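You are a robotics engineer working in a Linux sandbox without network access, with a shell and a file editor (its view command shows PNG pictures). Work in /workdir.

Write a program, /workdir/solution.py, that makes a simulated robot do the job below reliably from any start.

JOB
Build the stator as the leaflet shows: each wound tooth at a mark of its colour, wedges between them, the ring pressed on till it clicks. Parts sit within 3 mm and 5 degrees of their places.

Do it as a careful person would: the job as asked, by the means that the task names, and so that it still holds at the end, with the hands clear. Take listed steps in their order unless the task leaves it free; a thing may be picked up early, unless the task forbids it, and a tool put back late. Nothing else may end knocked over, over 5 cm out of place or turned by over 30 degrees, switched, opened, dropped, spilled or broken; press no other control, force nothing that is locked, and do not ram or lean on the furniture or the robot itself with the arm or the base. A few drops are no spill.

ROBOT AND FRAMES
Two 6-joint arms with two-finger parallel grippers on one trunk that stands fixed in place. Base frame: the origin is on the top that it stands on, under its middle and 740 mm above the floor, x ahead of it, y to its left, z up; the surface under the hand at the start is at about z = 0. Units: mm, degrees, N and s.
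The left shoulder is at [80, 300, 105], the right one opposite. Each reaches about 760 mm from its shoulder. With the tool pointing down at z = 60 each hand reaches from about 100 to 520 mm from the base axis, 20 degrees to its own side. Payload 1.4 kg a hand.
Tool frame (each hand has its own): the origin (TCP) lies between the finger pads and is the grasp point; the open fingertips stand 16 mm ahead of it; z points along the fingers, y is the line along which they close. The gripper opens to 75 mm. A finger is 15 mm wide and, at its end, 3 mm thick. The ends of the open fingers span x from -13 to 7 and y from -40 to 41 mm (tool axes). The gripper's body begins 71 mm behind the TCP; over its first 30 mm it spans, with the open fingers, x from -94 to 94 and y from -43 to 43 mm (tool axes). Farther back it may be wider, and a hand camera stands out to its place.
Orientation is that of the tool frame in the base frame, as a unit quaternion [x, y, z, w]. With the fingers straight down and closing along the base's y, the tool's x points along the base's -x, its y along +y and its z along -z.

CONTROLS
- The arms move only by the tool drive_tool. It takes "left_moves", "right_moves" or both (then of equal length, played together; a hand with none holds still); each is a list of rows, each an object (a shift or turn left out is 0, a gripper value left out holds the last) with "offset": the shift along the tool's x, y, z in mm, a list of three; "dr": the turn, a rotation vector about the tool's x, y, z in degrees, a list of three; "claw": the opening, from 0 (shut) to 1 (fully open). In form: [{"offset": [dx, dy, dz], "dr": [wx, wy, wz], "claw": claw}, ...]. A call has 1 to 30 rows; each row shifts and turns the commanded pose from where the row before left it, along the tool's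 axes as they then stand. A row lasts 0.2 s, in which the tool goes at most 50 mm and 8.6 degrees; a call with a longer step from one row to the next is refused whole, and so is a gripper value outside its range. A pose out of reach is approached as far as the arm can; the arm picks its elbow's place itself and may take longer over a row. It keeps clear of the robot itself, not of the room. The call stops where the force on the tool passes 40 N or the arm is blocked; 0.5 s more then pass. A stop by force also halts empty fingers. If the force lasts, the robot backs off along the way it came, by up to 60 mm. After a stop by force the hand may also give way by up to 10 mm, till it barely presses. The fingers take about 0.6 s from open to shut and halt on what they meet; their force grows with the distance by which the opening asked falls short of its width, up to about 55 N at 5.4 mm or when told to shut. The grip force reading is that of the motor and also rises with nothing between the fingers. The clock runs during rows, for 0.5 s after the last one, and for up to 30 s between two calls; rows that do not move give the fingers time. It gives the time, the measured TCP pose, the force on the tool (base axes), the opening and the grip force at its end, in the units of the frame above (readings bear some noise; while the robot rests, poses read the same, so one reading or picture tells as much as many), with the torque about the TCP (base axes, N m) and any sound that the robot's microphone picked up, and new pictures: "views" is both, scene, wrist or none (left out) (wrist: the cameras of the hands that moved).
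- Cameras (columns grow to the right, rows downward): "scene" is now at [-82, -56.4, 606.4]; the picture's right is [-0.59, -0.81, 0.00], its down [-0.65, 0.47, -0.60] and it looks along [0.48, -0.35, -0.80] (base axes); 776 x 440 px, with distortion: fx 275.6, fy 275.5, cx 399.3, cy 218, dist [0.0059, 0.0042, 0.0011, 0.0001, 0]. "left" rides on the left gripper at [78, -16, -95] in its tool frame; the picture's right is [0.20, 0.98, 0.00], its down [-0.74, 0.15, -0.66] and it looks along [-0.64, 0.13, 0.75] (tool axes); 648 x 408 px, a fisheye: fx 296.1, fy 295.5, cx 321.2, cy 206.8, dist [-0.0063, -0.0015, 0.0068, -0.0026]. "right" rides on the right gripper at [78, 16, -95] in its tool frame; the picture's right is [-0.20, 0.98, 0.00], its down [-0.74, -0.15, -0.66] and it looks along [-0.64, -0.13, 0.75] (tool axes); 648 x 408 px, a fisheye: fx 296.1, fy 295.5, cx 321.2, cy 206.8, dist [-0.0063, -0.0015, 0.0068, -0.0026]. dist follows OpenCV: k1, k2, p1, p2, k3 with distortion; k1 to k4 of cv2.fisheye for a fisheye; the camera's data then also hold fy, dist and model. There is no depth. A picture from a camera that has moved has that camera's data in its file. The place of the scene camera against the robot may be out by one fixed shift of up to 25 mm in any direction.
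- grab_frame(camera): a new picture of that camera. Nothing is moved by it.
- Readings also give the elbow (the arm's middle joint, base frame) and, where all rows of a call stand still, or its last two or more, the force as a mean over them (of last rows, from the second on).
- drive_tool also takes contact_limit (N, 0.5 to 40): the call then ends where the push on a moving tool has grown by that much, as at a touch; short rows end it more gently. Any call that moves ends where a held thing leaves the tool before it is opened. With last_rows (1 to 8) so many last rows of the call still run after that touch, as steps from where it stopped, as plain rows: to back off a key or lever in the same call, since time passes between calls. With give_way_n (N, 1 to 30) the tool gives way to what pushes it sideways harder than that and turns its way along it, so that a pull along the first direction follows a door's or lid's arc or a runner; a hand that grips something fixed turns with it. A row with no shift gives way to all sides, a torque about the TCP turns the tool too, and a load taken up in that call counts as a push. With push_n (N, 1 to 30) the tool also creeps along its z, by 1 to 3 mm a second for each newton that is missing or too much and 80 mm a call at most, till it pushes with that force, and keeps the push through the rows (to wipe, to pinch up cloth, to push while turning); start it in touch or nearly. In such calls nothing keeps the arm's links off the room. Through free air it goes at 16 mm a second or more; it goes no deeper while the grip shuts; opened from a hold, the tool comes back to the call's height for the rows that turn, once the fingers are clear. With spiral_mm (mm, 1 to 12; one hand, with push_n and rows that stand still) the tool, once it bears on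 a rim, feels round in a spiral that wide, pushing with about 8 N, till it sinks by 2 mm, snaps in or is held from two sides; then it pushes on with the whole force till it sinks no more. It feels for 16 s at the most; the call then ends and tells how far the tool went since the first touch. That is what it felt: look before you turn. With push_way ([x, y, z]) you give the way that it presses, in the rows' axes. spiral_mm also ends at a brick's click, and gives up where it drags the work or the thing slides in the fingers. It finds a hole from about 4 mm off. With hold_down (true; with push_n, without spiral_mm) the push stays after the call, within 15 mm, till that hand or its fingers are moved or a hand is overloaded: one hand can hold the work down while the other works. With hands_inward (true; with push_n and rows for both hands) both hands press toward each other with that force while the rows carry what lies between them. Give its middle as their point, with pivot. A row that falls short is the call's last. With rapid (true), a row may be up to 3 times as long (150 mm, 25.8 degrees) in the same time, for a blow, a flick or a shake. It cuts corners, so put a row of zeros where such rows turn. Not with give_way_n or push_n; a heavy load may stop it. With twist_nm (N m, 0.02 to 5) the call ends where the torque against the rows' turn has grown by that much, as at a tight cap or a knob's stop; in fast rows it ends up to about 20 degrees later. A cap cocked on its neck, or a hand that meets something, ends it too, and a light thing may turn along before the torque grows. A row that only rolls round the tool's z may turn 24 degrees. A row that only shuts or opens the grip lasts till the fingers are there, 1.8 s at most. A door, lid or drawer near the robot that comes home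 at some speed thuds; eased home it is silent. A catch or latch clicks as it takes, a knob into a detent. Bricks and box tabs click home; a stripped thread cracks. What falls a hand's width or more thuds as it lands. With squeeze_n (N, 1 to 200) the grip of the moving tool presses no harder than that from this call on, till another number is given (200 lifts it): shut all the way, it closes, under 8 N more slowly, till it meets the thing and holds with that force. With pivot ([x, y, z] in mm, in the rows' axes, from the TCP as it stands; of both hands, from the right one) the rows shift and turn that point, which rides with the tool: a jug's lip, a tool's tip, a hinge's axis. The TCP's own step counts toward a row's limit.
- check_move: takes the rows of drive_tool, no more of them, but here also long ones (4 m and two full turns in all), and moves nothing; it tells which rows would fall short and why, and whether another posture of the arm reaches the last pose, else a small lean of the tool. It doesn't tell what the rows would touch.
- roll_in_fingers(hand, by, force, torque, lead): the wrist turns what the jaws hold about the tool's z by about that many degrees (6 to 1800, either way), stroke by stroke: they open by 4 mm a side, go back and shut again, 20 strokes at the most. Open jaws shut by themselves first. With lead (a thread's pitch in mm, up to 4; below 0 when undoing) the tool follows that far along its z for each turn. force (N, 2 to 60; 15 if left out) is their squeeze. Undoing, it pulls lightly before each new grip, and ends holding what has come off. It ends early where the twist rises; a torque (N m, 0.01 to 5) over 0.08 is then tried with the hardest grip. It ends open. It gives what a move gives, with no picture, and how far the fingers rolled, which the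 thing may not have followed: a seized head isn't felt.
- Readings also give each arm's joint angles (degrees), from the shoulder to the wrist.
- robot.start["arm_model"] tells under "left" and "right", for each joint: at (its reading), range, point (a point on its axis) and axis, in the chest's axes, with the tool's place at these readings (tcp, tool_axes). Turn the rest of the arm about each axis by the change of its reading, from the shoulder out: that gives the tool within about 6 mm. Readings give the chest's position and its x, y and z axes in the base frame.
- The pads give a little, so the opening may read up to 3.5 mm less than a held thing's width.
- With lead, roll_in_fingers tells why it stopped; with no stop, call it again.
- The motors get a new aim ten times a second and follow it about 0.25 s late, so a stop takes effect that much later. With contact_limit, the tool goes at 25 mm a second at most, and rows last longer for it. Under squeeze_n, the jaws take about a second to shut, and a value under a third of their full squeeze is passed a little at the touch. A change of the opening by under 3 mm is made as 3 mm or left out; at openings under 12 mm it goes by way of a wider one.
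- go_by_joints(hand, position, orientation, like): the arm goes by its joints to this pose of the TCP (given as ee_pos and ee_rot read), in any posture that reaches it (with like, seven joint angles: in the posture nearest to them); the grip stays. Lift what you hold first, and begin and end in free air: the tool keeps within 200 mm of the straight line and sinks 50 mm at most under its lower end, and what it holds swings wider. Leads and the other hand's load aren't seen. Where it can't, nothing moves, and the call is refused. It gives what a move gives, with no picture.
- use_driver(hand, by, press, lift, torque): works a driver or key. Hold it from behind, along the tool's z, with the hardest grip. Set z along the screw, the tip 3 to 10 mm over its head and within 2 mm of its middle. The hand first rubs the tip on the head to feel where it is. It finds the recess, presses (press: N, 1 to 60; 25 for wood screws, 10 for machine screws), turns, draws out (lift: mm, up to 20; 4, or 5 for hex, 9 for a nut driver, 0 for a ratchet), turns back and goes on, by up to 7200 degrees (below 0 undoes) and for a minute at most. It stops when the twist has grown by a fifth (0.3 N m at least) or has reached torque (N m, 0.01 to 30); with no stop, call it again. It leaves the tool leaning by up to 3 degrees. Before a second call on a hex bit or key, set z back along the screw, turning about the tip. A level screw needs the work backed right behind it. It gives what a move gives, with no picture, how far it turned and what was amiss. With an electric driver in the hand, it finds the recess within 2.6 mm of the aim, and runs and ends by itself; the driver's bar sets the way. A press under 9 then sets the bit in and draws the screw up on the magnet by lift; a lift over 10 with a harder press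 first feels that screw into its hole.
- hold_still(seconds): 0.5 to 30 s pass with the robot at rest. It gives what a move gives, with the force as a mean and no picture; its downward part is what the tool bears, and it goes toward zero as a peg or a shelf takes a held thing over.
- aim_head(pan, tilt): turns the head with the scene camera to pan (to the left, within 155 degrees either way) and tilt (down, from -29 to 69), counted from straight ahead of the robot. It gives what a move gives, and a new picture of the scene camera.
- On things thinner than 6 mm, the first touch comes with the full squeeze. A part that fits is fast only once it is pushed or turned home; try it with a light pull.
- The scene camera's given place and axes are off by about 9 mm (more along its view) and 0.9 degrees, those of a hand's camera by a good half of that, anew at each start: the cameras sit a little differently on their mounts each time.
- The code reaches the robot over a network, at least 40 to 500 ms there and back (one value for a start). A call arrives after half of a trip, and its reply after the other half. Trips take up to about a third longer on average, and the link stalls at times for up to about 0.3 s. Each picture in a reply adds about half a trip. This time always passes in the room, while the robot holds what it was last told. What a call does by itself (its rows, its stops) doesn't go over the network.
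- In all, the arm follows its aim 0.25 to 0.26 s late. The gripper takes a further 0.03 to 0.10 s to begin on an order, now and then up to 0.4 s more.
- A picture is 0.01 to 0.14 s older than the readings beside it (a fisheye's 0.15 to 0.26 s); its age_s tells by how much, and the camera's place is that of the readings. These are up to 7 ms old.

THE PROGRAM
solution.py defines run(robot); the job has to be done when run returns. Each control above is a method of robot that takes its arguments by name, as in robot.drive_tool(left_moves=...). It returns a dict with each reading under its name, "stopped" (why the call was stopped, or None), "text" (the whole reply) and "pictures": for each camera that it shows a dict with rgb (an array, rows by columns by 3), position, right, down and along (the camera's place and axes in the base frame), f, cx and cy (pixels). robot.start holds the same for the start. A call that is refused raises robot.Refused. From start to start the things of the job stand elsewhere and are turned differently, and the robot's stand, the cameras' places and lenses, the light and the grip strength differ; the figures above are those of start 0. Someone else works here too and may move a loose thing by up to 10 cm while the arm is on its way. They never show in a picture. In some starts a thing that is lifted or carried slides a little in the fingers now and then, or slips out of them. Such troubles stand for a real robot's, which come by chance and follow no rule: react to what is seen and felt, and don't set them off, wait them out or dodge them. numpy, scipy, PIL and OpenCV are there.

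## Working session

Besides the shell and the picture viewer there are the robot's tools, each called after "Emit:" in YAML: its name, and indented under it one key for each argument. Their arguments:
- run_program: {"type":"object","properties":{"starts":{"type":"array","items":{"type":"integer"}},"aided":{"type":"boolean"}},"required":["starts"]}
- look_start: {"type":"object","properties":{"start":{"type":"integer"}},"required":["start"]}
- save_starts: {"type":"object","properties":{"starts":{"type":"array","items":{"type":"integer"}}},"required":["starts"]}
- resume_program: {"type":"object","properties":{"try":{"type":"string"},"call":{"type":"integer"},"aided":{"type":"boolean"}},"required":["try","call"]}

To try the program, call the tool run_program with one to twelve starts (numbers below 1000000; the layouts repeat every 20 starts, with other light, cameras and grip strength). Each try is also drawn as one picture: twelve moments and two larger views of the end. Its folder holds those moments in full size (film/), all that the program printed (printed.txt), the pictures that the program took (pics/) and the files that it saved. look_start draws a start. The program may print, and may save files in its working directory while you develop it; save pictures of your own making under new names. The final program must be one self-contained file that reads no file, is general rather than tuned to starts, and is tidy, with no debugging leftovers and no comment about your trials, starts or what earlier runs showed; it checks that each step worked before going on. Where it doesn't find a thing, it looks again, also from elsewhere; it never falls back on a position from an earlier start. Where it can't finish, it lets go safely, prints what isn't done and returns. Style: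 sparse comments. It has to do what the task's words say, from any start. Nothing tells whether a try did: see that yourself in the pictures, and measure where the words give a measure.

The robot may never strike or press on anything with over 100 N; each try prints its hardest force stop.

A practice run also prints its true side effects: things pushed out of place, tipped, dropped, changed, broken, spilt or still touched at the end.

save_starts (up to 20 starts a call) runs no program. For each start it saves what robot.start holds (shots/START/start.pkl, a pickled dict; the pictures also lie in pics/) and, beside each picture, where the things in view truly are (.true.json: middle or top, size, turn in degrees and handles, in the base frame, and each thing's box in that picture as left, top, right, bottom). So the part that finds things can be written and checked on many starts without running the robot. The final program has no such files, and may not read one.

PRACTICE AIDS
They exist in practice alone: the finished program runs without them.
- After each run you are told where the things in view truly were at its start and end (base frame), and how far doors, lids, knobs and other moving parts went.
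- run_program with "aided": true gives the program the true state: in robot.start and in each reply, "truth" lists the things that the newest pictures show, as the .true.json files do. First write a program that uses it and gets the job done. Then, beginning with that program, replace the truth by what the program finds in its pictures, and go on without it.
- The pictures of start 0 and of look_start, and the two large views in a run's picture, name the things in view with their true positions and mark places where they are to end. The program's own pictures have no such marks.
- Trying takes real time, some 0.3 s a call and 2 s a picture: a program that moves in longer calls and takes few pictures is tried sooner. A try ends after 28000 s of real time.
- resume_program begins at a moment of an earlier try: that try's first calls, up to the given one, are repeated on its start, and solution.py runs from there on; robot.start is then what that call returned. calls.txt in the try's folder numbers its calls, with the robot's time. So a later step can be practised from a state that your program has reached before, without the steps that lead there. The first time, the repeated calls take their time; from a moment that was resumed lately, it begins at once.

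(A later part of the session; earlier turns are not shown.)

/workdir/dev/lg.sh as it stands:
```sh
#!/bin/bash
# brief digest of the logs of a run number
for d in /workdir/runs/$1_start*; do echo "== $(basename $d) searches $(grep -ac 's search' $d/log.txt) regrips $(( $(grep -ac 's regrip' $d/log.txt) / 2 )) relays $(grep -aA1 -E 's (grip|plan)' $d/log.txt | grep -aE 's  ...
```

Emit:
run_program:
  starts: [220,223,227,228,232,235,237,239,229,234,225,238]
  aided: true

```text
start 220: the program ran to its end; ended at 849 s after 578 calls; force stops 0; side effects: none; picture: runs/054_start220/film.png
truly, at the start (base frame, mm): red wound tooth middle [407.0, -120.0, 34.0], turned 8.0 degrees; yellow wound tooth middle [345.0, 137.0, 34.0], turned 0.0 degrees; blue wound tooth middle [396.0, -17.0, 34.0], turned 3.0 degrees; red wound tooth middle [147.0, -78.0, 34.0], turned -19.0 degrees; yellow wound tooth middle [262.0, 113.0, 34.0], turned 30.0 degrees; blue wound tooth middle [353.0, 74.0, 34.0], turned 29.0 degrees; red wound tooth middle [174.0, -144.0, 34.0], turned -12.0 degrees; yellow wound tooth middle [217.0, 1.0, 34.0], turned 4.0 degrees; blue wound tooth middle [219.0, -54.0, 34.0], turned -2.0 degrees; cream spacer wedge middle [153.0, -437.0, 45.0], turned -123.0 degrees; cream spacer wedge middle [125.0, -481.0, 45.0], turned -123.0 degrees; cream spacer wedge middle [215.0, -415.0, 45.0], turned -123.0 degrees; cream spacer wedge middle [187.0, -458.0, 45.0], turned -123.0 degrees; cream spacer wedge middle [159.0, -502.0, 45.0], turned -123.0 degrees; cream spacer wedge middle [249.0, -436.0, 45.0], turned -123.0 degrees; cream spacer wedge middle [221.0, -480.0, 45.0], turned -123.0 degrees
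truly, at the end (base frame, mm): red wound tooth middle [384.0, -209.0, 42.0], turned 60.0 degrees; yellow wound tooth middle [345.0, -203.0, 42.0], turned 100.0 degrees; blue wound tooth middle [410.0, -240.0, 42.0], turned 21.0 degrees; red wound tooth middle [296.0, -260.0, 42.0], turned 178.0 degrees; yellow wound tooth middle [310.0, -298.0, 42.0], turned -140.0 degrees; blue wound tooth middle [310.0, -223.0, 42.0], turned 140.0 degrees; red wound tooth middle [384.0, -311.0, 42.0], turned -60.0 degrees; yellow wound tooth middle [410.0, -280.0, 42.0], turned -20.0 degrees; blue wound tooth middle [345.0, -318.0, 42.0], turned -101.0 degrees; cream spacer wedge middle [365.0, -203.0, 47.0], turned 80.0 degrees; cream spacer wedge middle [327.0, -211.0, 47.0], turned 120.0 degrees; cream spacer wedge middle [413.0, -260.0, 47.0], turned 0.0 degrees; cream spacer wedge middle [301.0, -280.0, 47.0], turned -160.0 degrees; cream spacer wedge middle [366.0, -318.0, 47.0], turned -80.0 degrees; cream spacer wedge middle [399.0, -296.0, 47.0], turned -41.0 degrees; cream spacer wedge middle [326.0, -311.0, 47.0], turned -121.0 degrees

start 223: the program ran to its end; ended at 874 s after 1161 calls; force stops 0; side effects: none; picture: runs/054_start223/film.png
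truly, at the start (base frame, mm): red wound tooth middle [433.0, -125.0, 34.0], turned -168.0 degrees; yellow wound tooth middle [121.0, -13.0, 34.0], turned 17.0 degrees; blue wound tooth middle [416.0, 13.0, 34.0], turned -14.0 degrees; red wound tooth middle [240.0, 9.0, 34.0], turned -6.0 degrees; yellow wound tooth middle [353.0, 112.0, 34.0], turned -21.0 degrees; blue wound tooth middle [280.0, 125.0, 34.0], turned 18.0 degrees; red wound tooth middle [125.0, -195.0, 34.0], turned 156.0 degrees; yellow wound tooth middle [254.0, -91.0, 34.0], turned -97.0 degrees; blue wound tooth middle [240.0, -163.0, 34.0], turned 35.0 degrees; cream spacer wedge middle [133.0, -447.0, 45.0], turned -62.0 degrees; cream spacer wedge middle [158.0, -493.0, 45.0], turned -62.0 degrees; cream spacer wedge middle [182.0, -539.0, 45.0], turned -62.0 degrees; cream spacer wedge middle [169.0, -428.0, 45.0], turned -62.0 degrees; cream spacer wedge middle [193.0, -474.0, 45.0], turned -62.0 degrees; cream spacer wedge middle [218.0, -520.0, 45.0], turned -62.0 degrees; cream spacer wedge middle [204.0, -410.0, 45.0], turned -62.0 degrees
truly, at the end (base frame, mm): red wound tooth middle [296.0, -260.0, 42.0], turned 180.0 degrees; yellow wound tooth middle [410.0, -281.0, 42.0], turned -19.0 degrees; blue wound tooth middle [345.0, -318.0, 42.0], turned -100.0 degrees; red wound tooth middle [384.0, -310.0, 42.0], turned -60.0 degrees; yellow wound tooth middle [345.0, -202.0, 42.0], turned 100.0 degrees; blue wound tooth middle [410.0, -239.0, 42.0], turned 20.0 degrees; red wound tooth middle [384.0, -209.0, 42.0], turned 60.0 degrees; yellow wound tooth middle [310.0, -298.0, 42.0], turned -140.0 degrees; blue wound tooth middle [310.0, -222.0, 42.0], turned 140.0 degrees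; cream spacer wedge middle [365.0, -202.0, 47.0], turned 80.0 degrees; cream spacer wedge middle [301.0, -280.0, 47.0], turned -160.0 degrees; cream spacer wedge middle [399.0, -297.0, 47.0], turned -39.0 degrees; cream spacer wedge middle [326.0, -209.0, 47.0], turned 120.0 degrees; cream spacer wedge middle [326.0, -311.0, 47.0], turned -120.0 degrees; cream spacer wedge middle [412.0, -260.0, 47.0], turned 1.0 degrees; cream spacer wedge middle [302.0, -240.0, 47.0], turned 160.0 degrees

start 227: the program ran to its end; ended at 751 s after 651 calls; force stops 0; side effects: none; picture: runs/054_start227/film.png
truly, at the start (base frame, mm): red wound tooth middle [273.0, 352.0, 34.0], turned -117.0 degrees; yellow wound tooth middle [192.0, 467.0, 34.0], turned 0.0 degrees; blue wound tooth middle [422.0, 486.0, 34.0], turned -9.0 degrees; red wound tooth middle [214.0, 531.0, 34.0], turned -13.0 degrees; yellow wound tooth middle [351.0, 626.0, 34.0], turned -4.0 degrees; blue wound tooth middle [478.0, 612.0, 34.0], turned -9.0 degrees; red wound tooth middle [151.0, 405.0, 34.0], turned 22.0 degrees; yellow wound tooth middle [319.0, 502.0, 34.0], turned 6.0 degrees; blue wound tooth middle [325.0, 428.0, 34.0], turned 24.0 degrees; cream spacer wedge middle [97.0, 43.0, 45.0], turned -58.0 degrees; cream spacer wedge middle [125.0, -2.0, 45.0], turned -58.0 degrees; cream spacer wedge middle [152.0, -46.0, 45.0], turned -58.0 degrees; cream spacer wedge middle [131.0, 64.0, 45.0], turned -58.0 degrees; cream spacer wedge middle [159.0, 20.0, 45.0], turned -58.0 degrees; cream spacer wedge middle [186.0, -24.0, 45.0], turned -58.0 degrees; cream spacer wedge middle [165.0, 85.0, 45.0], turned -58.0 degrees
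truly, at the end (base frame, mm): red wound tooth middle [296.0, 240.0, 42.0], turned -180.0 degrees; yellow wound tooth middle [310.0, 202.0, 42.0], turned -140.0 degrees; blue wound tooth middle [345.0, 183.0, 42.0], turned -100.0 degrees; red wound tooth middle [384.0, 189.0, 42.0], turned -60.0 degrees; yellow wound tooth middle [410.0, 220.0, 42.0], turned -20.0 degrees; blue wound tooth middle [310.0, 278.0, 42.0], turned 140.0 degrees; red wound tooth middle [384.0, 291.0, 42.0], turned 60.0 degrees; yellow wound tooth middle [345.0, 298.0, 42.0], turned 100.0 degrees; blue wound tooth middle [410.0, 260.0, 42.0], turned 20.0 degrees; cream spacer wedge middle [365.0, 297.0, 47.0], turned 79.0 degrees; cream spacer wedge middle [301.0, 220.0, 47.0], turned -160.0 degrees; cream spacer wedge middle [399.0, 202.0, 47.0], turned -40.0 degrees; cream spacer wedge middle [327.0, 289.0, 47.0], turned 120.0 degrees; cream spacer wedge middle [326.0, 190.0, 47.0], turned -120.0 degrees; cream spacer wedge middle [413.0, 240.0, 47.0], turned -1.0 degrees; cream spacer wedge middle [302.0, 259.0, 47.0], turned 160.0 degrees

start 228: the program ran to its end; ended at 749 s after 610 calls; force stops 0; side effects: none; picture: runs/054_start228/film.png
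truly, at the start (base frame, mm): red wound tooth middle [305.0, 256.0, 34.0], turned -23.0 degrees; blue wound tooth middle [419.0, 291.0, 34.0], turned 5.0 degrees; red wound tooth middle [266.0, 443.0, 34.0], turned 23.0 degrees; yellow wound tooth middle [348.0, 475.0, 34.0], turned -10.0 degrees; blue wound tooth middle [412.0, 407.0, 34.0], turned 24.0 degrees; red wound tooth middle [177.0, 216.0, 34.0], turned 38.0 degrees; yellow wound tooth middle [268.0, 368.0, 34.0], turned 8.0 degrees; blue wound tooth middle [329.0, 347.0, 34.0], turned -11.0 degrees; cream spacer wedge middle [103.0, 36.0, 45.0], turned -83.0 degrees; cream spacer wedge middle [109.0, -16.0, 45.0], turned -83.0 degrees; cream spacer wedge middle [115.0, -68.0, 45.0], turned -83.0 degrees; cream spacer wedge middle [142.0, 40.0, 45.0], turned -83.0 degrees; cream spacer wedge middle [148.0, -11.0, 45.0], turned -83.0 degrees; cream spacer wedge middle [154.0, -63.0, 45.0], turned -83.0 degrees; cream spacer wedge middle [182.0, 45.0, 45.0], turned -83.0 degrees; cream spacer wedge middle [188.0, -7.0, 45.0], turned -83.0 degrees
truly, at the end (base frame, mm): red wound tooth middle [296.0, 140.0, 42.0], turned -180.0 degrees; yellow wound tooth middle [345.0, 198.0, 42.0], turned 100.0 degrees; blue wound tooth middle [344.0, 82.0, 42.0], turned -100.0 degrees; red wound tooth middle [384.0, 89.0, 42.0], turned -60.0 degrees; yellow wound tooth middle [310.0, 103.0, 42.0], turned -140.0 degrees; blue wound tooth middle [410.0, 160.0, 42.0], turned 18.0 degrees; red wound tooth middle [384.0, 191.0, 42.0], turned 60.0 degrees; yellow wound tooth middle [410.0, 120.0, 42.0], turned -21.0 degrees; blue wound tooth middle [311.0, 177.0, 42.0], turned 140.0 degrees; cream spacer wedge middle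 [366.0, 198.0, 47.0], turned 80.0 degrees; cream spacer wedge middle [299.0, 120.0, 47.0], turned -160.0 degrees; cream spacer wedge middle [400.0, 178.0, 47.0], turned 40.0 degrees; cream spacer wedge middle [328.0, 189.0, 47.0], turned 120.0 degrees; cream spacer wedge middle [326.0, 89.0, 47.0], turned -121.0 degrees; cream spacer wedge middle [398.0, 103.0, 47.0], turned -40.0 degrees; cream spacer wedge middle [302.0, 159.0, 47.0], turned 160.0 degrees

start 232: the program ran to its end; ended at 1205 s after 675 calls; force stops 0; side effects: none; picture: runs/054_start232/film.png
truly, at the start (base frame, mm): red wound tooth middle [405.0, 362.0, 34.0], turned 13.0 degrees; yellow wound tooth middle [131.0, 481.0, 34.0], turned 6.0 degrees; blue wound tooth middle [393.0, 495.0, 34.0], turned 7.0 degrees; red wound tooth middle [197.0, 477.0, 34.0], turned 13.0 degrees; yellow wound tooth middle [206.0, 569.0, 34.0], turned -13.0 degrees; blue wound tooth middle [392.0, 568.0, 34.0], turned 2.0 degrees; red wound tooth middle [212.0, 406.0, 34.0], turned 31.0 degrees; yellow wound tooth middle [320.0, 532.0, 34.0], turned -20.0 degrees; blue wound tooth middle [280.0, 442.0, 34.0], turned -35.0 degrees; cream spacer wedge middle [88.0, 87.0, 45.0], turned -72.0 degrees; cream spacer wedge middle [104.0, 38.0, 45.0], turned -72.0 degrees; cream spacer wedge middle [120.0, -12.0, 45.0], turned -72.0 degrees; cream spacer wedge middle [126.0, 99.0, 45.0], turned -72.0 degrees; cream spacer wedge middle [142.0, 50.0, 45.0], turned -72.0 degrees; cream spacer wedge middle [158.0, 0.0, 45.0], turned -72.0 degrees; cream spacer wedge middle [164.0, 112.0, 45.0], turned -72.0 degrees
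truly, at the end (base frame, mm): red wound tooth middle [384.0, 189.0, 42.0], turned -58.0 degrees; yellow wound tooth middle [410.0, 220.0, 42.0], turned -20.0 degrees; blue wound tooth middle [410.0, 260.0, 42.0], turned 18.0 degrees; red wound tooth middle [297.0, 240.0, 42.0], turned -180.0 degrees; yellow wound tooth middle [344.0, 298.0, 42.0], turned 100.0 degrees; blue wound tooth middle [344.0, 182.0, 42.0], turned -100.0 degrees; red wound tooth middle [384.0, 291.0, 42.0], turned 59.0 degrees; yellow wound tooth middle [310.0, 202.0, 42.0], turned -140.0 degrees; blue wound tooth middle [310.0, 278.0, 42.0], turned 140.0 degrees; cream spacer wedge middle [326.0, 290.0, 47.0], turned 120.0 degrees; cream spacer wedge middle [326.0, 189.0, 47.0], turned -120.0 degrees; cream spacer wedge middle [365.0, 182.0, 47.0], turned -78.0 degrees; cream spacer wedge middle [300.0, 260.0, 47.0], turned 160.0 degrees; cream spacer wedge middle [364.0, 297.0, 47.0], turned 80.0 degrees; cream spacer wedge middle [412.0, 240.0, 47.0], turned -2.0 degrees; cream spacer wedge middle [302.0, 221.0, 47.0], turned -160.0 degrees

start 235: the program ran to its end; ended at 1082 s after 698 calls; force stops 0; side effects: none; picture: runs/054_start235/film.png
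truly, at the start (base frame, mm): red wound tooth middle [415.0, 327.0, 34.0], turned 1.0 degrees; yellow wound tooth middle [335.0, 545.0, 34.0], turned -161.0 degrees; blue wound tooth middle [407.0, 383.0, 34.0], turned -7.0 degrees; red wound tooth middle [274.0, 420.0, 34.0], turned 17.0 degrees; yellow wound tooth middle [350.0, 482.0, 34.0], turned -11.0 degrees; blue wound tooth middle [414.0, 464.0, 34.0], turned 3.0 degrees; red wound tooth middle [266.0, 350.0, 34.0], turned 44.0 degrees; yellow wound tooth middle [336.0, 410.0, 34.0], turned 3.0 degrees; blue wound tooth middle [253.0, 220.0, 34.0], turned -20.0 degrees; cream spacer wedge middle [192.0, -61.0, 45.0], turned -109.0 degrees; cream spacer wedge middle [175.0, -110.0, 45.0], turned -109.0 degrees; cream spacer wedge middle [158.0, -160.0, 45.0], turned -109.0 degrees; cream spacer wedge middle [230.0, -74.0, 45.0], turned -109.0 degrees; cream spacer wedge middle [213.0, -123.0, 45.0], turned -109.0 degrees; cream spacer wedge middle [196.0, -173.0, 45.0], turned -109.0 degrees; cream spacer wedge middle [268.0, -87.0, 45.0], turned -109.0 degrees
truly, at the end (base frame, mm): red wound tooth middle [384.0, 89.0, 42.0], turned -60.0 degrees; yellow wound tooth middle [345.0, 197.0, 42.0], turned 100.0 degrees; blue wound tooth middle [345.0, 82.0, 42.0], turned -100.0 degrees; red wound tooth middle [297.0, 140.0, 42.0], turned 180.0 degrees; yellow wound tooth middle [410.0, 119.0, 42.0], turned -18.0 degrees; blue wound tooth middle [410.0, 161.0, 42.0], turned 17.0 degrees; red wound tooth middle [384.0, 191.0, 42.0], turned 59.0 degrees; yellow wound tooth middle [310.0, 102.0, 42.0], turned -141.0 degrees; blue wound tooth middle [310.0, 177.0, 42.0], turned 140.0 degrees; cream spacer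 wedge middle [302.0, 159.0, 47.0], turned 160.0 degrees; cream spacer wedge middle [400.0, 178.0, 47.0], turned 37.0 degrees; cream spacer wedge middle [365.0, 83.0, 47.0], turned -80.0 degrees; cream spacer wedge middle [302.0, 121.0, 47.0], turned -160.0 degrees; cream spacer wedge middle [399.0, 102.0, 47.0], turned -39.0 degrees; cream spacer wedge middle [327.0, 90.0, 47.0], turned -120.0 degrees; cream spacer wedge middle [365.0, 198.0, 47.0], turned 79.0 degrees

start 237: the program ran to its end; ended at 761 s after 571 calls; force stops 0; side effects: none; picture: runs/054_start237/film.png
truly, at the start (base frame, mm): red wound tooth middle [431.0, 224.0, 34.0], turned 3.0 degrees; blue wound tooth middle [431.0, 299.0, 34.0], turned 80.0 degrees; red wound tooth middle [193.0, 282.0, 34.0], turned -33.0 degrees; yellow wound tooth middle [260.0, 360.0, 34.0], turned -3.0 degrees; blue wound tooth middle [429.0, 408.0, 34.0], turned 7.0 degrees; red wound tooth middle [214.0, 152.0, 34.0], turned -75.0 degrees; yellow wound tooth middle [267.0, 285.0, 34.0], turned -24.0 degrees; blue wound tooth middle [342.0, 192.0, 34.0], turned -27.0 degrees; cream spacer wedge middle [94.0, -71.0, 45.0], turned -64.0 degrees; cream spacer wedge middle [117.0, -118.0, 45.0], turned -64.0 degrees; cream spacer wedge middle [140.0, -164.0, 45.0], turned -64.0 degrees; cream spacer wedge middle [129.0, -53.0, 45.0], turned -64.0 degrees; cream spacer wedge middle [153.0, -100.0, 45.0], turned -64.0 degrees; cream spacer wedge middle [176.0, -146.0, 45.0], turned -64.0 degrees; cream spacer wedge middle [165.0, -35.0, 45.0], turned -64.0 degrees; cream spacer wedge middle [188.0, -82.0, 45.0], turned -64.0 degrees
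truly, at the end (base frame, mm): red wound tooth middle [296.0, 41.0, 42.0], turned -179.0 degrees; yellow wound tooth middle [410.0, 20.0, 42.0], turned -21.0 degrees; blue wound tooth middle [410.0, 60.0, 42.0], turned 21.0 degrees; red wound tooth middle [384.0, 91.0, 42.0], turned 60.0 degrees; yellow wound tooth middle [345.0, 98.0, 42.0], turned 100.0 degrees; blue wound tooth middle [310.0, 78.0, 42.0], turned 140.0 degrees; red wound tooth middle [385.0, -10.0, 42.0], turned -63.0 degrees; yellow wound tooth middle [311.0, 3.0, 42.0], turned -140.0 degrees; blue wound tooth middle [346.0, -18.0, 42.0], turned -104.0 degrees; cream spacer wedge middle [326.0, 90.0, 47.0], turned 120.0 degrees; cream spacer wedge middle [365.0, 96.0, 47.0], turned 80.0 degrees; cream spacer wedge middle [366.0, -16.0, 47.0], turned -83.0 degrees; cream spacer wedge middle [399.0, 77.0, 47.0], turned 40.0 degrees; cream spacer wedge middle [327.0, -9.0, 47.0], turned -120.0 degrees; cream spacer wedge middle [400.0, 3.0, 47.0], turned -41.0 degrees; cream spacer wedge middle [301.0, 60.0, 47.0], turned 161.0 degrees

start 239: the program ran to its end; ended at 878 s after 662 calls; force stops 0; side effects: none; picture: runs/054_start239/film.png
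truly, at the start (base frame, mm): red wound tooth middle [311.0, 64.0, 34.0], turned 14.0 degrees; yellow wound tooth middle [167.0, 198.0, 34.0], turned 6.0 degrees; blue wound tooth middle [465.0, 227.0, 34.0], turned 38.0 degrees; red wound tooth middle [246.0, 216.0, 34.0], turned 15.0 degrees; yellow wound tooth middle [393.0, 218.0, 34.0], turned 2.0 degrees; blue wound tooth middle [439.0, 302.0, 34.0], turned 146.0 degrees; red wound tooth middle [133.0, 37.0, 34.0], turned -9.0 degrees; yellow wound tooth middle [426.0, 132.0, 34.0], turned -46.0 degrees; blue wound tooth middle [391.0, 66.0, 34.0], turned -15.0 degrees; cream spacer wedge middle [163.0, -181.0, 45.0], turned -74.0 degrees; cream spacer wedge middle [177.0, -231.0, 45.0], turned -74.0 degrees; cream spacer wedge middle [192.0, -280.0, 45.0], turned -74.0 degrees; cream spacer wedge middle [201.0, -169.0, 45.0], turned -74.0 degrees; cream spacer wedge middle [216.0, -219.0, 45.0], turned -74.0 degrees; cream spacer wedge middle [230.0, -269.0, 45.0], turned -74.0 degrees; cream spacer wedge middle [239.0, -158.0, 45.0], turned -74.0 degrees
truly, at the end (base frame, mm): red wound tooth middle [385.0, -9.0, 42.0], turned 60.0 degrees; yellow wound tooth middle [345.0, -2.0, 42.0], turned 102.0 degrees; blue wound tooth middle [410.0, -40.0, 42.0], turned 20.0 degrees; red wound tooth middle [296.0, -61.0, 42.0], turned 178.0 degrees; yellow wound tooth middle [410.0, -80.0, 42.0], turned -20.0 degrees; blue wound tooth middle [310.0, -23.0, 42.0], turned 141.0 degrees; red wound tooth middle [384.0, -111.0, 42.0], turned -59.0 degrees; yellow wound tooth middle [310.0, -98.0, 42.0], turned -140.0 degrees; blue wound tooth middle [345.0, -118.0, 42.0], turned -100.0 degrees; cream spacer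 wedge middle [302.0, -40.0, 47.0], turned 161.0 degrees; cream spacer wedge middle [327.0, -11.0, 47.0], turned 122.0 degrees; cream spacer wedge middle [365.0, -5.0, 47.0], turned 80.0 degrees; cream spacer wedge middle [301.0, -80.0, 47.0], turned -162.0 degrees; cream spacer wedge middle [400.0, -22.0, 47.0], turned 40.0 degrees; cream spacer wedge middle [411.0, -60.0, 47.0], turned 0.0 degrees; cream spacer wedge middle [327.0, -111.0, 47.0], turned -120.0 degrees

start 229: the program ran to its end; ended at 1302 s after 2255 calls; force stops 0; side effects: none; picture: runs/054_start229/film.png
truly, at the start (base frame, mm): red wound tooth middle [464.0, 248.0, 34.0], turned -18.0 degrees; yellow wound tooth middle [166.0, 438.0, 34.0], turned 47.0 degrees; blue wound tooth middle [410.0, 405.0, 34.0], turned 13.0 degrees; yellow wound tooth middle [329.0, 519.0, 34.0], turned 8.0 degrees; blue wound tooth middle [450.0, 487.0, 34.0], turned -9.0 degrees; red wound tooth middle [261.0, 314.0, 34.0], turned -23.0 degrees; yellow wound tooth middle [293.0, 417.0, 34.0], turned -68.0 degrees; blue wound tooth middle [447.0, 345.0, 34.0], turned 12.0 degrees; cream spacer wedge middle [189.0, -37.0, 45.0], turned -116.0 degrees; cream spacer wedge middle [167.0, -84.0, 45.0], turned -116.0 degrees; cream spacer wedge middle [144.0, -131.0, 45.0], turned -116.0 degrees; cream spacer wedge middle [225.0, -54.0, 45.0], turned -116.0 degrees; cream spacer wedge middle [203.0, -101.0, 45.0], turned -116.0 degrees; cream spacer wedge middle [181.0, -148.0, 45.0], turned -116.0 degrees; cream spacer wedge middle [261.0, -72.0, 45.0], turned -116.0 degrees; cream spacer wedge middle [239.0, -119.0, 45.0], turned -116.0 degrees
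truly, at the end (base frame, mm): red wound tooth middle [384.0, 191.0, 42.0], turned 60.0 degrees; yellow wound tooth middle [345.0, 198.0, 42.0], turned 101.0 degrees; blue wound tooth middle [410.0, 161.0, 42.0], turned 19.0 degrees; red wound tooth middle [384.0, 89.0, 42.0], turned -59.0 degrees; yellow wound tooth middle [310.0, 102.0, 42.0], turned -140.0 degrees; blue wound tooth middle [344.0, 82.0, 42.0], turned -99.0 degrees; red wound tooth middle [297.0, 140.0, 42.0], turned 179.0 degrees; yellow wound tooth middle [410.0, 120.0, 42.0], turned -22.0 degrees; blue wound tooth middle [310.0, 178.0, 42.0], turned 140.0 degrees; cream spacer wedge middle [300.0, 160.0, 47.0], turned 160.0 degrees; cream spacer wedge middle [364.0, 83.0, 47.0], turned -79.0 degrees; cream spacer wedge middle [399.0, 104.0, 47.0], turned -43.0 degrees; cream spacer wedge middle [301.0, 120.0, 47.0], turned -160.0 degrees; cream spacer wedge middle [399.0, 177.0, 47.0], turned 40.0 degrees; cream spacer wedge middle [413.0, 141.0, 47.0], turned -1.0 degrees; cream spacer wedge middle [326.0, 90.0, 47.0], turned -120.0 degrees

start 234: the program ran to its end; ended at 1133 s after 734 calls; force stops 0; side effects: none; picture: runs/054_start234/film.png
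truly, at the start (base frame, mm): red wound tooth middle [397.0, 10.0, 34.0], turned 67.0 degrees; yellow wound tooth middle [53.0, -94.0, 34.0], turned 49.0 degrees; blue wound tooth middle [297.0, 82.0, 34.0], turned 38.0 degrees; red wound tooth middle [222.0, -188.0, 34.0], turned 93.0 degrees; yellow wound tooth middle [186.0, -30.0, 34.0], turned 26.0 degrees; blue wound tooth middle [192.0, 95.0, 34.0], turned 69.0 degrees; red wound tooth middle [312.0, -116.0, 34.0], turned -169.0 degrees; yellow wound tooth middle [243.0, 37.0, 34.0], turned 1.0 degrees; blue wound tooth middle [259.0, -57.0, 34.0], turned 64.0 degrees; cream spacer wedge middle [354.0, -360.0, 45.0], turned -18.0 degrees; cream spacer wedge middle [404.0, -375.0, 45.0], turned -18.0 degrees; cream spacer wedge middle [453.0, -391.0, 45.0], turned -18.0 degrees; cream spacer wedge middle [366.0, -322.0, 45.0], turned -18.0 degrees; cream spacer wedge middle [416.0, -337.0, 45.0], turned -18.0 degrees; cream spacer wedge middle [465.0, -353.0, 45.0], turned -18.0 degrees; cream spacer wedge middle [378.0, -284.0, 45.0], turned -18.0 degrees
truly, at the end (base frame, mm): red wound tooth middle [419.0, -88.0, 42.0], turned 105.0 degrees; yellow wound tooth middle [387.0, -112.0, 42.0], turned 145.0 degrees; blue wound tooth middle [459.0, -92.0, 42.0], turned 64.0 degrees; red wound tooth middle [394.0, -186.0, 42.0], turned -135.0 degrees; yellow wound tooth middle [488.0, -119.0, 42.0], turned 23.0 degrees; blue wound tooth middle [376.0, -150.0, 42.0], turned -175.0 degrees; red wound tooth middle [491.0, -161.0, 42.0], turned -12.0 degrees; yellow wound tooth middle [430.0, -204.0, 42.0], turned -96.0 degrees; blue wound tooth middle [468.0, -194.0, 42.0], turned -53.0 degrees; cream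 spacer wedge middle [382.0, -170.0, 47.0], turned -155.0 degrees; cream spacer wedge middle [493.0, -139.0, 47.0], turned 5.0 degrees; cream spacer wedge middle [402.0, -97.0, 47.0], turned 125.0 degrees; cream spacer wedge middle [449.0, -201.0, 47.0], turned -76.0 degrees; cream spacer wedge middle [411.0, -198.0, 47.0], turned -116.0 degrees; cream spacer wedge middle [481.0, -179.0, 47.0], turned -33.0 degrees; cream spacer wedge middle [380.0, -130.0, 47.0], turned 165.0 degrees

start 225: the program ran to its end; ended at 963 s after 644 calls; force stops 0; side effects: none; picture: runs/054_start225/film.png
truly, at the start (base frame, mm): red wound tooth middle [410.0, -19.0, 34.0], turned 72.0 degrees; yellow wound tooth middle [91.0, 18.0, 34.0], turned 36.0 degrees; blue wound tooth middle [360.0, 28.0, 34.0], turned 14.0 degrees; red wound tooth middle [125.0, -112.0, 34.0], turned 68.0 degrees; yellow wound tooth middle [179.0, 55.0, 34.0], turned 34.0 degrees; blue wound tooth middle [177.0, 134.0, 34.0], turned 46.0 degrees; red wound tooth middle [231.0, -108.0, 34.0], turned 64.0 degrees; yellow wound tooth middle [250.0, 31.0, 34.0], turned -136.0 degrees; blue wound tooth middle [303.0, -177.0, 34.0], turned 56.0 degrees; cream spacer wedge middle [364.0, -463.0, 45.0], turned -11.0 degrees; cream spacer wedge middle [415.0, -473.0, 45.0], turned -11.0 degrees; cream spacer wedge middle [466.0, -483.0, 45.0], turned -11.0 degrees; cream spacer wedge middle [372.0, -424.0, 45.0], turned -11.0 degrees; cream spacer wedge middle [423.0, -434.0, 45.0], turned -11.0 degrees; cream spacer wedge middle [474.0, -444.0, 45.0], turned -11.0 degrees; cream spacer wedge middle [380.0, -384.0, 45.0], turned -11.0 degrees
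truly, at the end (base frame, mm): red wound tooth middle [492.0, -161.0, 42.0], turned -15.0 degrees; yellow wound tooth middle [430.0, -203.0, 42.0], turned -95.0 degrees; blue wound tooth middle [376.0, -150.0, 42.0], turned -174.0 degrees; red wound tooth middle [393.0, -186.0, 42.0], turned -135.0 degrees; yellow wound tooth middle [488.0, -121.0, 42.0], turned 27.0 degrees; blue wound tooth middle [468.0, -193.0, 42.0], turned -56.0 degrees; red wound tooth middle [419.0, -88.0, 42.0], turned 105.0 degrees; yellow wound tooth middle [386.0, -112.0, 42.0], turned 145.0 degrees; blue wound tooth middle [459.0, -92.0, 42.0], turned 63.0 degrees; cream spacer wedge middle [384.0, -169.0, 47.0], turned -155.0 degrees; cream spacer wedge middle [401.0, -98.0, 47.0], turned 125.0 degrees; cream spacer wedge middle [450.0, -200.0, 47.0], turned -76.0 degrees; cream spacer wedge middle [476.0, -105.0, 47.0], turned 46.0 degrees; cream spacer wedge middle [378.0, -130.0, 47.0], turned 166.0 degrees; cream spacer wedge middle [493.0, -140.0, 47.0], turned 5.0 degrees; cream spacer wedge middle [440.0, -86.0, 47.0], turned 84.0 degrees

start 238: the program ran to its end; ended at 874 s after 638 calls; force stops 0; side effects: none; picture: runs/054_start238/film.png
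truly, at the start (base frame, mm): red wound tooth middle [391.0, 89.0, 34.0], turned 73.0 degrees; yellow wound tooth middle [126.0, -103.0, 34.0], turned 73.0 degrees; blue wound tooth middle [344.0, 11.0, 34.0], turned 33.0 degrees; red wound tooth middle [162.0, -42.0, 34.0], turned 72.0 degrees; yellow wound tooth middle [130.0, 24.0, 34.0], turned 35.0 degrees; blue wound tooth middle [151.0, 105.0, 34.0], turned 141.0 degrees; red wound tooth middle [235.0, -123.0, 34.0], turned 42.0 degrees; yellow wound tooth middle [209.0, 12.0, 34.0], turned 65.0 degrees; blue wound tooth middle [280.0, -16.0, 34.0], turned 49.0 degrees; cream spacer wedge middle [347.0, -355.0, 45.0], turned -73.0 degrees; cream spacer wedge middle [363.0, -404.0, 45.0], turned -73.0 degrees; cream spacer wedge middle [378.0, -454.0, 45.0], turned -73.0 degrees; cream spacer wedge middle [386.0, -343.0, 45.0], turned -73.0 degrees; cream spacer wedge middle [401.0, -392.0, 45.0], turned -73.0 degrees; cream spacer wedge middle [417.0, -442.0, 45.0], turned -73.0 degrees; cream spacer wedge middle [424.0, -331.0, 45.0], turned -73.0 degrees
truly, at the end (base frame, mm): red wound tooth middle [491.0, -160.0, 42.0], turned -15.0 degrees; yellow wound tooth middle [387.0, -111.0, 42.0], turned 148.0 degrees; blue wound tooth middle [377.0, -150.0, 42.0], turned -176.0 degrees; red wound tooth middle [393.0, -186.0, 42.0], turned -135.0 degrees; yellow wound tooth middle [488.0, -120.0, 42.0], turned 24.0 degrees; blue wound tooth middle [460.0, -92.0, 42.0], turned 65.0 degrees; red wound tooth middle [420.0, -88.0, 42.0], turned 106.0 degrees; yellow wound tooth middle [430.0, -203.0, 42.0], turned -95.0 degrees; blue wound tooth middle [468.0, -193.0, 42.0], turned -55.0 degrees; cream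 spacer wedge middle [383.0, -169.0, 47.0], turned -156.0 degrees; cream spacer wedge middle [411.0, -197.0, 47.0], turned -115.0 degrees; cream spacer wedge middle [476.0, -104.0, 47.0], turned 44.0 degrees; cream spacer wedge middle [441.0, -87.0, 47.0], turned 85.0 degrees; cream spacer wedge middle [402.0, -97.0, 47.0], turned 126.0 degrees; cream spacer wedge middle [483.0, -178.0, 47.0], turned -35.0 degrees; cream spacer wedge middle [380.0, -129.0, 47.0], turned 168.0 degrees
```

```bash
cd /workdir && bash dev/lg.sh 054 220 14
```

```text
== 054_start220 searches 0 regrips 4 relays 1 press 8
#578 s98 end filled [3, 3, 3, 9, 1] clicked True t 848  tooth min [-0.7 -0.3 0.0 -2.1 0.0] max [0.1 0.3 0.0 0.9 0.0] wedge min [-0.8 -0.6 0.0 -1.1 0.0] max [1.4 0.8 0.0 -0.1 0.0]
== 054_start223 searches 0 regrips 8 relays 2 press 8
   #20 right hand out of reach, approached as far as the arm can: row 6 (row 6: joint 4 at its end (1 is at the shoulder); short by 3.0 mm and 4.0 degrees)
   #64 the right tool went since the first touch: [-0.2, -0.9, 0.1]
   #1135 the right tool went since the first touch: [-0.6, -0.4, -4.6]
#1161 s111 end filled [3, 3, 3, 9, 1] clicked True t 874 teeth in 8
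== 054_start225 searches 0 regrips 4 relays 1 press 8
#644 s98 end filled [3, 3, 3, 9, 1] clicked True t 962  tooth min [-0.7 -0.7 0.0 -2.0 0.0] max [0.8 0.8 0.0 2.0 0.0] wedge min [-1.5 -0.9 0.0 -1.0 0.0] max [2.0 0.7 0.0 1.0 0.0]
== 054_start227 searches 0 regrips 5 relays 1 press 4
#651 s98 end filled [3, 3, 3, 9, 1] clicked True t 751  tooth min [-0.8 -0.3 0.0 0.0 0.0] max [0.1 0.4 0.0 0.0 0.0] wedge min [-1.2 -0.8 0.0 -1.0 0.0] max [0.9 0.5 0.0 0.0 0.0]
== 054_start228 searches 0 regrips 5 relays 0 press 12
   #91 left hand out of reach, approached as far as the arm can: row 1 (row 1: joint 4 at its end (1 is at the shoulder); short by 5.0 mm and 0.0 degrees)
   #143 stopped in row 6 (left hand): the held thing left the tool; the commanded pose is now the measured one
#144 s20 trouble the yellow tooth has slipped out @[198.0 431.0 110.2]
   #254 the left tool went since the first touch: [-1.2, -1.6, -12.7]
#610 s99 end filled [3, 3, 3, 9, 1] clicked True t 749  tooth min [-1.4 -0.5 0.0 -1.8 0.0] max [0.2 0.5 0.0 0.2 0.0] wedge min [-1.5 -1.0 0.0 -0.8 0.0] max [2.0 0.7 0.0 0.2 0.0]
== 054_start229 searches 0 regrips 3 relays 3 press 8
#1056 s16 trouble the red tooth cannot be made out @[180.8 327.8 104.5]
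   #1694 stopped in row 5 (left hand): the held thing left the tool; the commanded pose is now the measured one
#1695 s24 trouble the red tooth has slipped out @[269.3 313.5 148.6]
   #1736 the left tool went since the first touch: [-0.3, -0.4, 0.1]
   #1834 the left tool went since the first touch: [-0.2, -0.5, -0.2]
   #2025 left hand out of reach, approached as far as the arm can: row 1 (row 1: joint 4 at its end (1 is at the shoulder); short by 23.0 mm and 3.0 degrees)
#2255 s121 end filled [3, 3, 3, 9, 1] clicked True t 1302  tooth min [-0.9 -0.6 0.0 -2.0 0.0] max [0.3 0.8 0.0 1.0 180.0] wedge min [-0.4 -0.9 0.0 -3.0 0.0] max [1.0 0.9 0.0 1.0 0.0]
== 054_start232 searches 0 regrips 4 relays 6 press 12
   #64 stopped in row 5 (left hand): the held thing left the tool; the commanded pose is now the measured one
#65 s7 trouble the red tooth has slipped out @[212.6 473.4 131.8]
   #99 stopped in row 6 (left hand): the held thing left the tool; the commanded pose is now the measured one
#100 s15 trouble the red tooth has slipped out @[413.2 363.9 142.6]
   #305 stopped in row 5 (left hand): the held thing left the tool; the commanded pose is now the measured one
#306 s50 trouble the blue tooth has slipped out @[271.6 450.6 107.8]
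#675 s113 end filled [3, 3, 3, 9, 1] clicked True t 1205  tooth min [-1.0 -0.5 0.0 -2.0 0.0] max [0.2 0.5 0.0 2.0 180.0] wedge min [-1.3 -0.2 0.0 -2.0 0.0] max [1.5 0.8 0.0 2.0 0.0]
== 054_start234 searches 0 regrips 9 relays 0 press 8
#734 s106 end filled [3, 3, 3, 9, 1] clicked True t 1132  tooth min [-1.1 -0.9 0.0 -2.1 0.0] max [0.6 1.0 0.0 2.9 0.0] wedge min [-0.7 -1.3 0.0 -1.1 0.0] max [1.2 0.9 0.0 1.9 0.0]
== 054_start235 searches 0 regrips 11 relays 0 press 12
   #369 left hand out of reach, approached as far as the arm can: row 1 (row 1: the arm can't take that pose from this posture; short by 0.0 mm and 4.0 degrees)
#698 s113 end filled [3, 3, 3, 9, 1] clicked True t 1081  tooth min [-0.8 -0.8 0.0 -3.1 0.0] max [0.1 1.0 0.0 1.9 0.0] wedge min [-1.2 -0.8 0.0 -3.1 0.0] max [1.7 0.5 0.0 0.9 0.0]
== 054_start237 searches 0 regrips 3 relays 0 press 8
#571 s99 end filled [3, 3, 3, 9, 1] clicked True t 760  tooth min [-0.9 -0.8 0.0 -4.1 0.0] max [0.4 0.9 0.0 0.9 0.0] wedge min [-0.9 -0.2 0.0 -3.1 0.0] max [0.9 0.7 0.0 0.9 0.0]
== 054_start238 searches 0 regrips 9 relays 0 press 12
#638 s104 end filled [3, 3, 3, 9, 1] clicked True t 873  tooth min [-0.7 -0.3 0.0 -0.8 0.0] max [-0.0 0.4 0.0 3.2 0.0] wedge min [-0.3 -0.9 0.0 -0.8 0.0] max [1.1 0.6 0.0 3.2 0.0]
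== 054_start239 searches 0 regrips 4 relays 2 press 8
   #169 the left tool went since the first touch: [-0.3, 0.8, -12.9] | stopped in row 3 (left hand): it sank and bears again, or is held from two sides; the commanded pose is now the measured one
#662 s106 end filled [3, 3, 3, 9, 1] clicked True t 877  tooth min [-0.4 -0.5 0.0 -2.1 0.0] max [0.6 0.7 0.0 1.9 0.0] wedge min [-1.4 -1.0 0.0 -2.1 0.0] max [1.6 1.0 0.0 1.9 0.0]
```

```bash
cd /workdir && cat src/b_shapes.py && grep -n "def judge" -A32 dev/dbg.py | head -60
```

```text
# ---------------------------------------------------------------- shapes

NONE, RED, YELLOW, BLUE, CREAM, WOOD, COPPER, STEEL, MAT, DARK, HAND = range(11)
COLOURS = (RED, YELLOW, BLUE)


class Shape:
    """Convex solids, each of one material. The outlines of the key materials are sought in pictures."""

    def __init__(self, solids, keys=()):
        self.keys, self.first, planes, points, tangents = keys, [], [], [], []
        for corners, _ in solids:
            hull = ConvexHull(corners)
            self.first.append(len(planes))
            planes += list(np.unique(hull.equations.round(4), axis=0))
            for i, neighbours in enumerate(hull.neighbors):
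                for k, j in enumerate(neighbours):
                    if j > i and hull.equations[i, :3] @ hull.equations[j, :3] < 0.9995:
                        a, b = corners[np.delete(hull.simplices[i], k)]
                        n = int(np.linalg.norm(b - a) / 2 + 0.6)
                        points += [a + (b - a) * (t + 0.5) / n for t in range(n)]
                        tangents += [unit(b - a)] * n
        self.planes, self.points, self.tangents = np.float32(planes), np.array(points), np.array(tangents)
        self.materials = np.array([material for _, material in solids])
        self.corners = np.vstack([corners for corners, _ in solids])
        self.middle = (self.corners.min(0) + self.corners.max(0)) / 2
        self.radius = np.linalg.norm(self.corners - self.middle, axis=1).max()

    def distance(self, points, most):
        """Roughly how far the nearest of the points lies outside."""
        points = points[np.linalg.norm(points - self.middle, axis=1) < self.radius + most]
        if not len(points):
            return most
        return np.maximum.reduceat(points @ self.planes[:, :3].T + self.planes[:, 3], self.first, 1).min()


def cast(rays, bodies):
    """Depth and material of what each ray from the origin meets first."""
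    depth, material = np.full(len(rays), np.inf), np.full(len(rays), NONE)
    for shape, M in bodies:
        c = apply(M, shape.middle)
        i = np.flatnonzero(c @ c - np.maximum(rays @ c, 0) ** 2 < shape.radius ** 2)
        if not len(i):
            continue
        slope = np.float32(rays[i] @ M[:3, :3]) @ shape.planes[:, :3].T
        slope[slope == 0] = 1e-9
        t = -(shape.planes[:, :3] @ np.float32(inv(M)[:3, 3]) + shape.planes[:, 3]) / slope
        enter = np.maximum.reduceat(np.where(slope < 0, t, 0), shape.first, 1)
        enter[enter >= np.minimum.reduceat(np.where(slope > 0, t, np.inf), shape.first, 1)] = np.inf
        nearer = enter.min(1) < depth[i]
        depth[i[nearer]], material[i[nearer]] = enter.min(1)[nearer], shape.materials[enter.argmin(1)[nearer]]
    return depth, material


def box(*spans):
    return np.array(list(itertools.product(*spans)), float)


def taper(xs, halves, zs):
    return np.vstack([box([x], (-w, w), zs) for x, w in zip(xs, halves)])


def rounded(x, half, zs, ry, rz):
    arc = np.linspace(0, np.pi / 2, 4)
    return np.array([[x, side * (half + ry * (np.cos(t) - 1)), z + up * rz * (np.sin(t) - 1)]
                     for side in (-1, 1) for z, up in zip(zs, (-1, 1)) for t in arc])


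def arc(radius, angles, zs):
    return np.array([[radius * np.cos(a), radius * np.sin(a), z] for a in np.radians(angles) for z in zs])


def tooth_shape(colour):
    """Origin in the middle of the foot, the dovetail toward +x."""
    def flange(xs, half):
        return np.vstack([rounded(x, half, (0, 68), 3.8, 3.8) for x in xs])
    winding = np.vstack([rounded(-12.6, 12.7, (0.6, 67.4), 5.7, 9), rounded(7.5, 17.6, (0.6, 67.4), 10.6, 9)])
    steel = (13.4, 54.6)
    return Shape([(flange((-14.5, -12.6), 13.35), colour), (flange((7.5, 9.5), 18.2), colour),
                  (box((-12.6, 7.5), (-7, 7), (0, 68)), colour), (winding, COPPER),
                  (taper((-18.3, -14.5), (13.9, 8.1), steel), STEEL), (box((9.5, 10.9), (-6.8, 6.8), steel), STEEL),
                  (taper((10.9, 19.5), (3.8, 7), steel), STEEL)], (colour,))


def housing_shape():
    """Origin on the table, a red slot toward +x."""
    solids = [(arc(102.4, range(0, 360, 5), (0, 8.8)), STEEL)]
    for k in range(9):
        wall = np.vstack([arc(85.4, range(-20, 21, 5), (8.8, RIM)), box([69.4], (-25.3, 25.3), (8.8, RIM))])
        for corners, material in ((wall, STEEL), (box((79, 85), (-7, 7), (RIM - 0.1, RIM + 0.1)), COLOURS[k % 3]),
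                                  (box((88.1, 100.3), (-9, 9), (8.7, 8.9)), COLOURS[k % 3])):
            solids.append((apply(turn('z', 40 * k), corners), material))
    return Shape(solids, COLOURS)


def fingers_shape(opening, material=HAND):
    """The roots stay of the material HAND, whose edges are never sought."""
    levels = [((-8.5, 3.6), (-0.07, 2.8), 16), ((-31.8, 3.5), (0.7, 7.7), -10.8),
              ((-63.1, 3.7), (3.07, 21.7), -45), ((-63.1, 3.7), (3.07, 21.7), -55)]
    solids = []
    for side in (-1, 1):
        cuts = [box(xs, [side * (opening / 2 + y) for y in ys], [z]) for xs, ys, z in levels]
        solids += [(np.vstack(pair), each) for *pair, each in zip(cuts, cuts[1:], (material, material, HAND))]
    return Shape(solids, (material,))


RIM = 62.4
HOUSING = housing_shape()
# Origin in the middle of the foot, the thick edge toward +x.
WEDGE = Shape([(np.vstack([taper((-12.3, 12.3), (2.2, 5.1), (4.1, 73.9)), taper((-10.4, 10.5), (1.5, 3.9), (0, 78))]), CREAM)],
              (CREAM,))
# Origin in the middle of the lower edge; it leans back toward +x.
LEAFLET = Shape([(apply(turn('y', 30), box((-5, 10), (-235, 235), (0, 300))), NONE)])
RACK = Shape([(box((-78, 78), (-58, 58), (0, 27.7)), WOOD)], (WOOD,))
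POCKETS = [shift(52 * i, 40 * j, 6) for i in (-1, 0, 1) for j in (-1, 0, 1)]
RING = Shape([(np.vstack([arc(r, (a, a + 9), zs) for r in radii]), DARK)
              for radii, zs in (((73.3, 89.4), (7.5, 15)), ((86, 89.4), (0, 7.5))) for a in range(0, 360, 9)], (DARK,))


class Kind:
    """A sort of part.

    grips: frame (y along the closing line, z toward the part's top), width, cost, whether it can seat the part
    rests: the ways it can rest on the table; twins: the turns that leave it the same
    nose: the point that enters its seat first; mouth: the height at which it does
    swing: how far the fingers may lean along their pads and still seat it
    droop: how much lower than reckoned it may hang; crisp: the least score of a sound fit in the fingers
    """

    def __init__(self, name, shape, grips, rests, twins=(), span=360, sight=0, nose=(0, 0, 0), mouth=RIM, swing=35,
                 droop=4, crisp=0.55):
        self.name, self.shape, self.grips, self.rests, self.twins = name, shape, grips, rests, [np.eye(4), *twins]
        self.span, self.sight, self.nose, self.mouth, self.swing = span, sight, np.array(nose, float), mouth, swing
        self.droop, self.crisp, self.crown = droop, crisp, np.array([3, 0, shape.corners[:, 2].max()])


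class Part:
    def __init__(self, kind, pose, pocket=None):
        self.kind, self.pose, self.pocket = kind, pose, pocket

    @property
    def middle(self):
        return apply(self.pose, self.kind.shape.middle)

    def overlaps(self, other):
        """Whether two findings are likely of one part."""
        return np.linalg.norm(self.middle - other.middle) < (40 if self.kind is other.kind else 26)


def lying(shape, angle):
    M = turn('y', 90) @ turn('z', -angle) @ shift(*-shape.middle)
    return shift(z=-apply(M, shape.corners)[:, 2].min()) @ M


def tooth_kind(name, colour):
    shape = tooth_shape(colour)
    grips = [(shift(0.6, 0, 41) @ turn('z', 90), 38, 0, True), (shift(2, 0, 44), 35, 6, False)]
    grips += [(turn('z', 90 + angle) @ shift(0, 1.8, 41), 42, 10, False) for angle in (-42, 42)]
    rests = [np.eye(4)] + [lying(shape, angle) for angle in (99, 180, 42, 0)]
    return Kind(name, shape, grips, rests, [shift(z=68) @ turn('x', 180)], sight=50, nose=(15, 0, 13.4))


TEETH = [tooth_kind('red tooth', RED), tooth_kind('yellow tooth', YELLOW), tooth_kind('blue tooth', BLUE)]
WEDGES = Kind('wedge', WEDGE, [(shift(0, 0, 60) @ turn('z', 90), 24.6, 0, True), (shift(0, 0, 60), 8, 3, True)],
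              [lying(WEDGE, 97), np.eye(4), lying(WEDGE, 0)], [shift(z=78) @ turn('x', 180)],
              sight=6, mouth=76, swing=70, droop=8, crisp=0.93)
RINGS = Kind('ring', RING, [(shift(81.3, 0, 12) @ turn('z', 90), 16, 0, True)], [np.eye(4)],
             [turn('z', angle) for angle in range(40, 360, 40)], span=1, swing=15, droop=28, crisp=0.4)
42:def judge(job):
43-    T=ROB[0].truth or []
44-    te=[t for t in T if 'tooth' in t['name'] and np.linalg.norm(np.array(t['centre'][:2])-job.housing[:2,3])<80]
45-    if len(te)<9: return 'teeth in %d'%len(te)
46-    P=np.array([t['centre'] for t in te]);c=P[:,:2].mean(0);an=np.arctan2(*(P[:,:2]-c).T[::-1]);y0=np.degrees(np.angle(np.exp(9j*an).mean()))/9
47-    o=''
48-    for word,off,r0,z0 in(('tooth',0,58.8,42),('wedge',20,57.4,47)):
49-        E=[]
50-        for t in T:
51-            if word not in t['name']: continue
52-            d=np.array(t['centre'][:2])-c;a=bearing(d);n=round((a-y0-off)/40)*40+y0+off
53-            e=apply(turn('z',-n),[*d,t['centre'][2]])-[r0,0,z0];E.append([*e,(t['yaw']-n+180)%360-180,t['tilt'] if np.isscalar(t['tilt']) else 0])
54-        E=np.array(E);o+=' %s min %s max %s'%(word,f1(E.min(0)),f1(E.max(0)))
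55-    return o
56-def note(tag,*a):
57-    rb=ROB[0];o=''
58-    if rb is None: return
59-    if tag=='inspect':
60-        view,part,worth,M=a;o='%.2f'%worth
61-        if M is not None:
62-            o+=' %s yaw %.0f tilt %.0f up %s moved %.0f'%(f1(Part(part.kind,M).middle),bearing(M[:,0]),tilt(M),f1(M[2,:2]),np.linalg.norm(Part(part.kind,M).middle-part.middle));t=near(rb,M,part.kind.name.split()[0])
63-            if t and 30<tilt(M)<150: o+=' TRUE %s %s'%(f1(t['centre']),t['tilt'])
64-            snap(tag,view,[(part.kind.shape,M)])
65-        else: snap(tag,view,[])
66-        if worth<.3 or 30<tilt(part.pose)<150: keep(tag,view,pose=part.pose,kind=part.kind.name,tool=view.camera)
67-    elif tag=='closer':
68-        view,part,fit,share=a;o='%.2f %.2f %s'%(share,fit.score,f1(np.r_[fit.pose[:3,3]-part.pose[:3,3],twist(fit.pose,part.pose)]));snap(tag,view,[(part.kind.shape,fit.pose)]);keep(tag,view,pose=part.pose,kind=part.kind.name,housing=part.pose)
69-    elif tag=='rack':
70-        view,part,fit,fits,shape,job=a;o='%.2f %s both %s votes %.2f'%(fit.score,f1(to_vector(job.rack)[[0,1,5]]),' '.join('%.2f/%d'%(f.score,f.count) for f in fits),job.votes);snap(tag,view,[(shape,job.rack)])
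71-    elif tag=='plan':
72-        part,pick,goal,job=a;o='%s %s %s w%.0f cost %.1f roll %.0f tilt %.0f -> %s'%(part.kind.name,f1(part.middle[:2]),pick.arm.hand,pick.width,pick.cost,pick.arm.solve(pick.tool)[5],tilt(pick.tool@DOWN),'seat %.0f'%bearing(goal.pose[:,0]) if isinstance(goal,Seat) else 'table')
73-    elif tag=='grip':
74-        arm,pick=a;o='w %.1f off %s'%(arm.width,f1(to_vector(inv(pick.tool)@arm.pose)[:3]))
```

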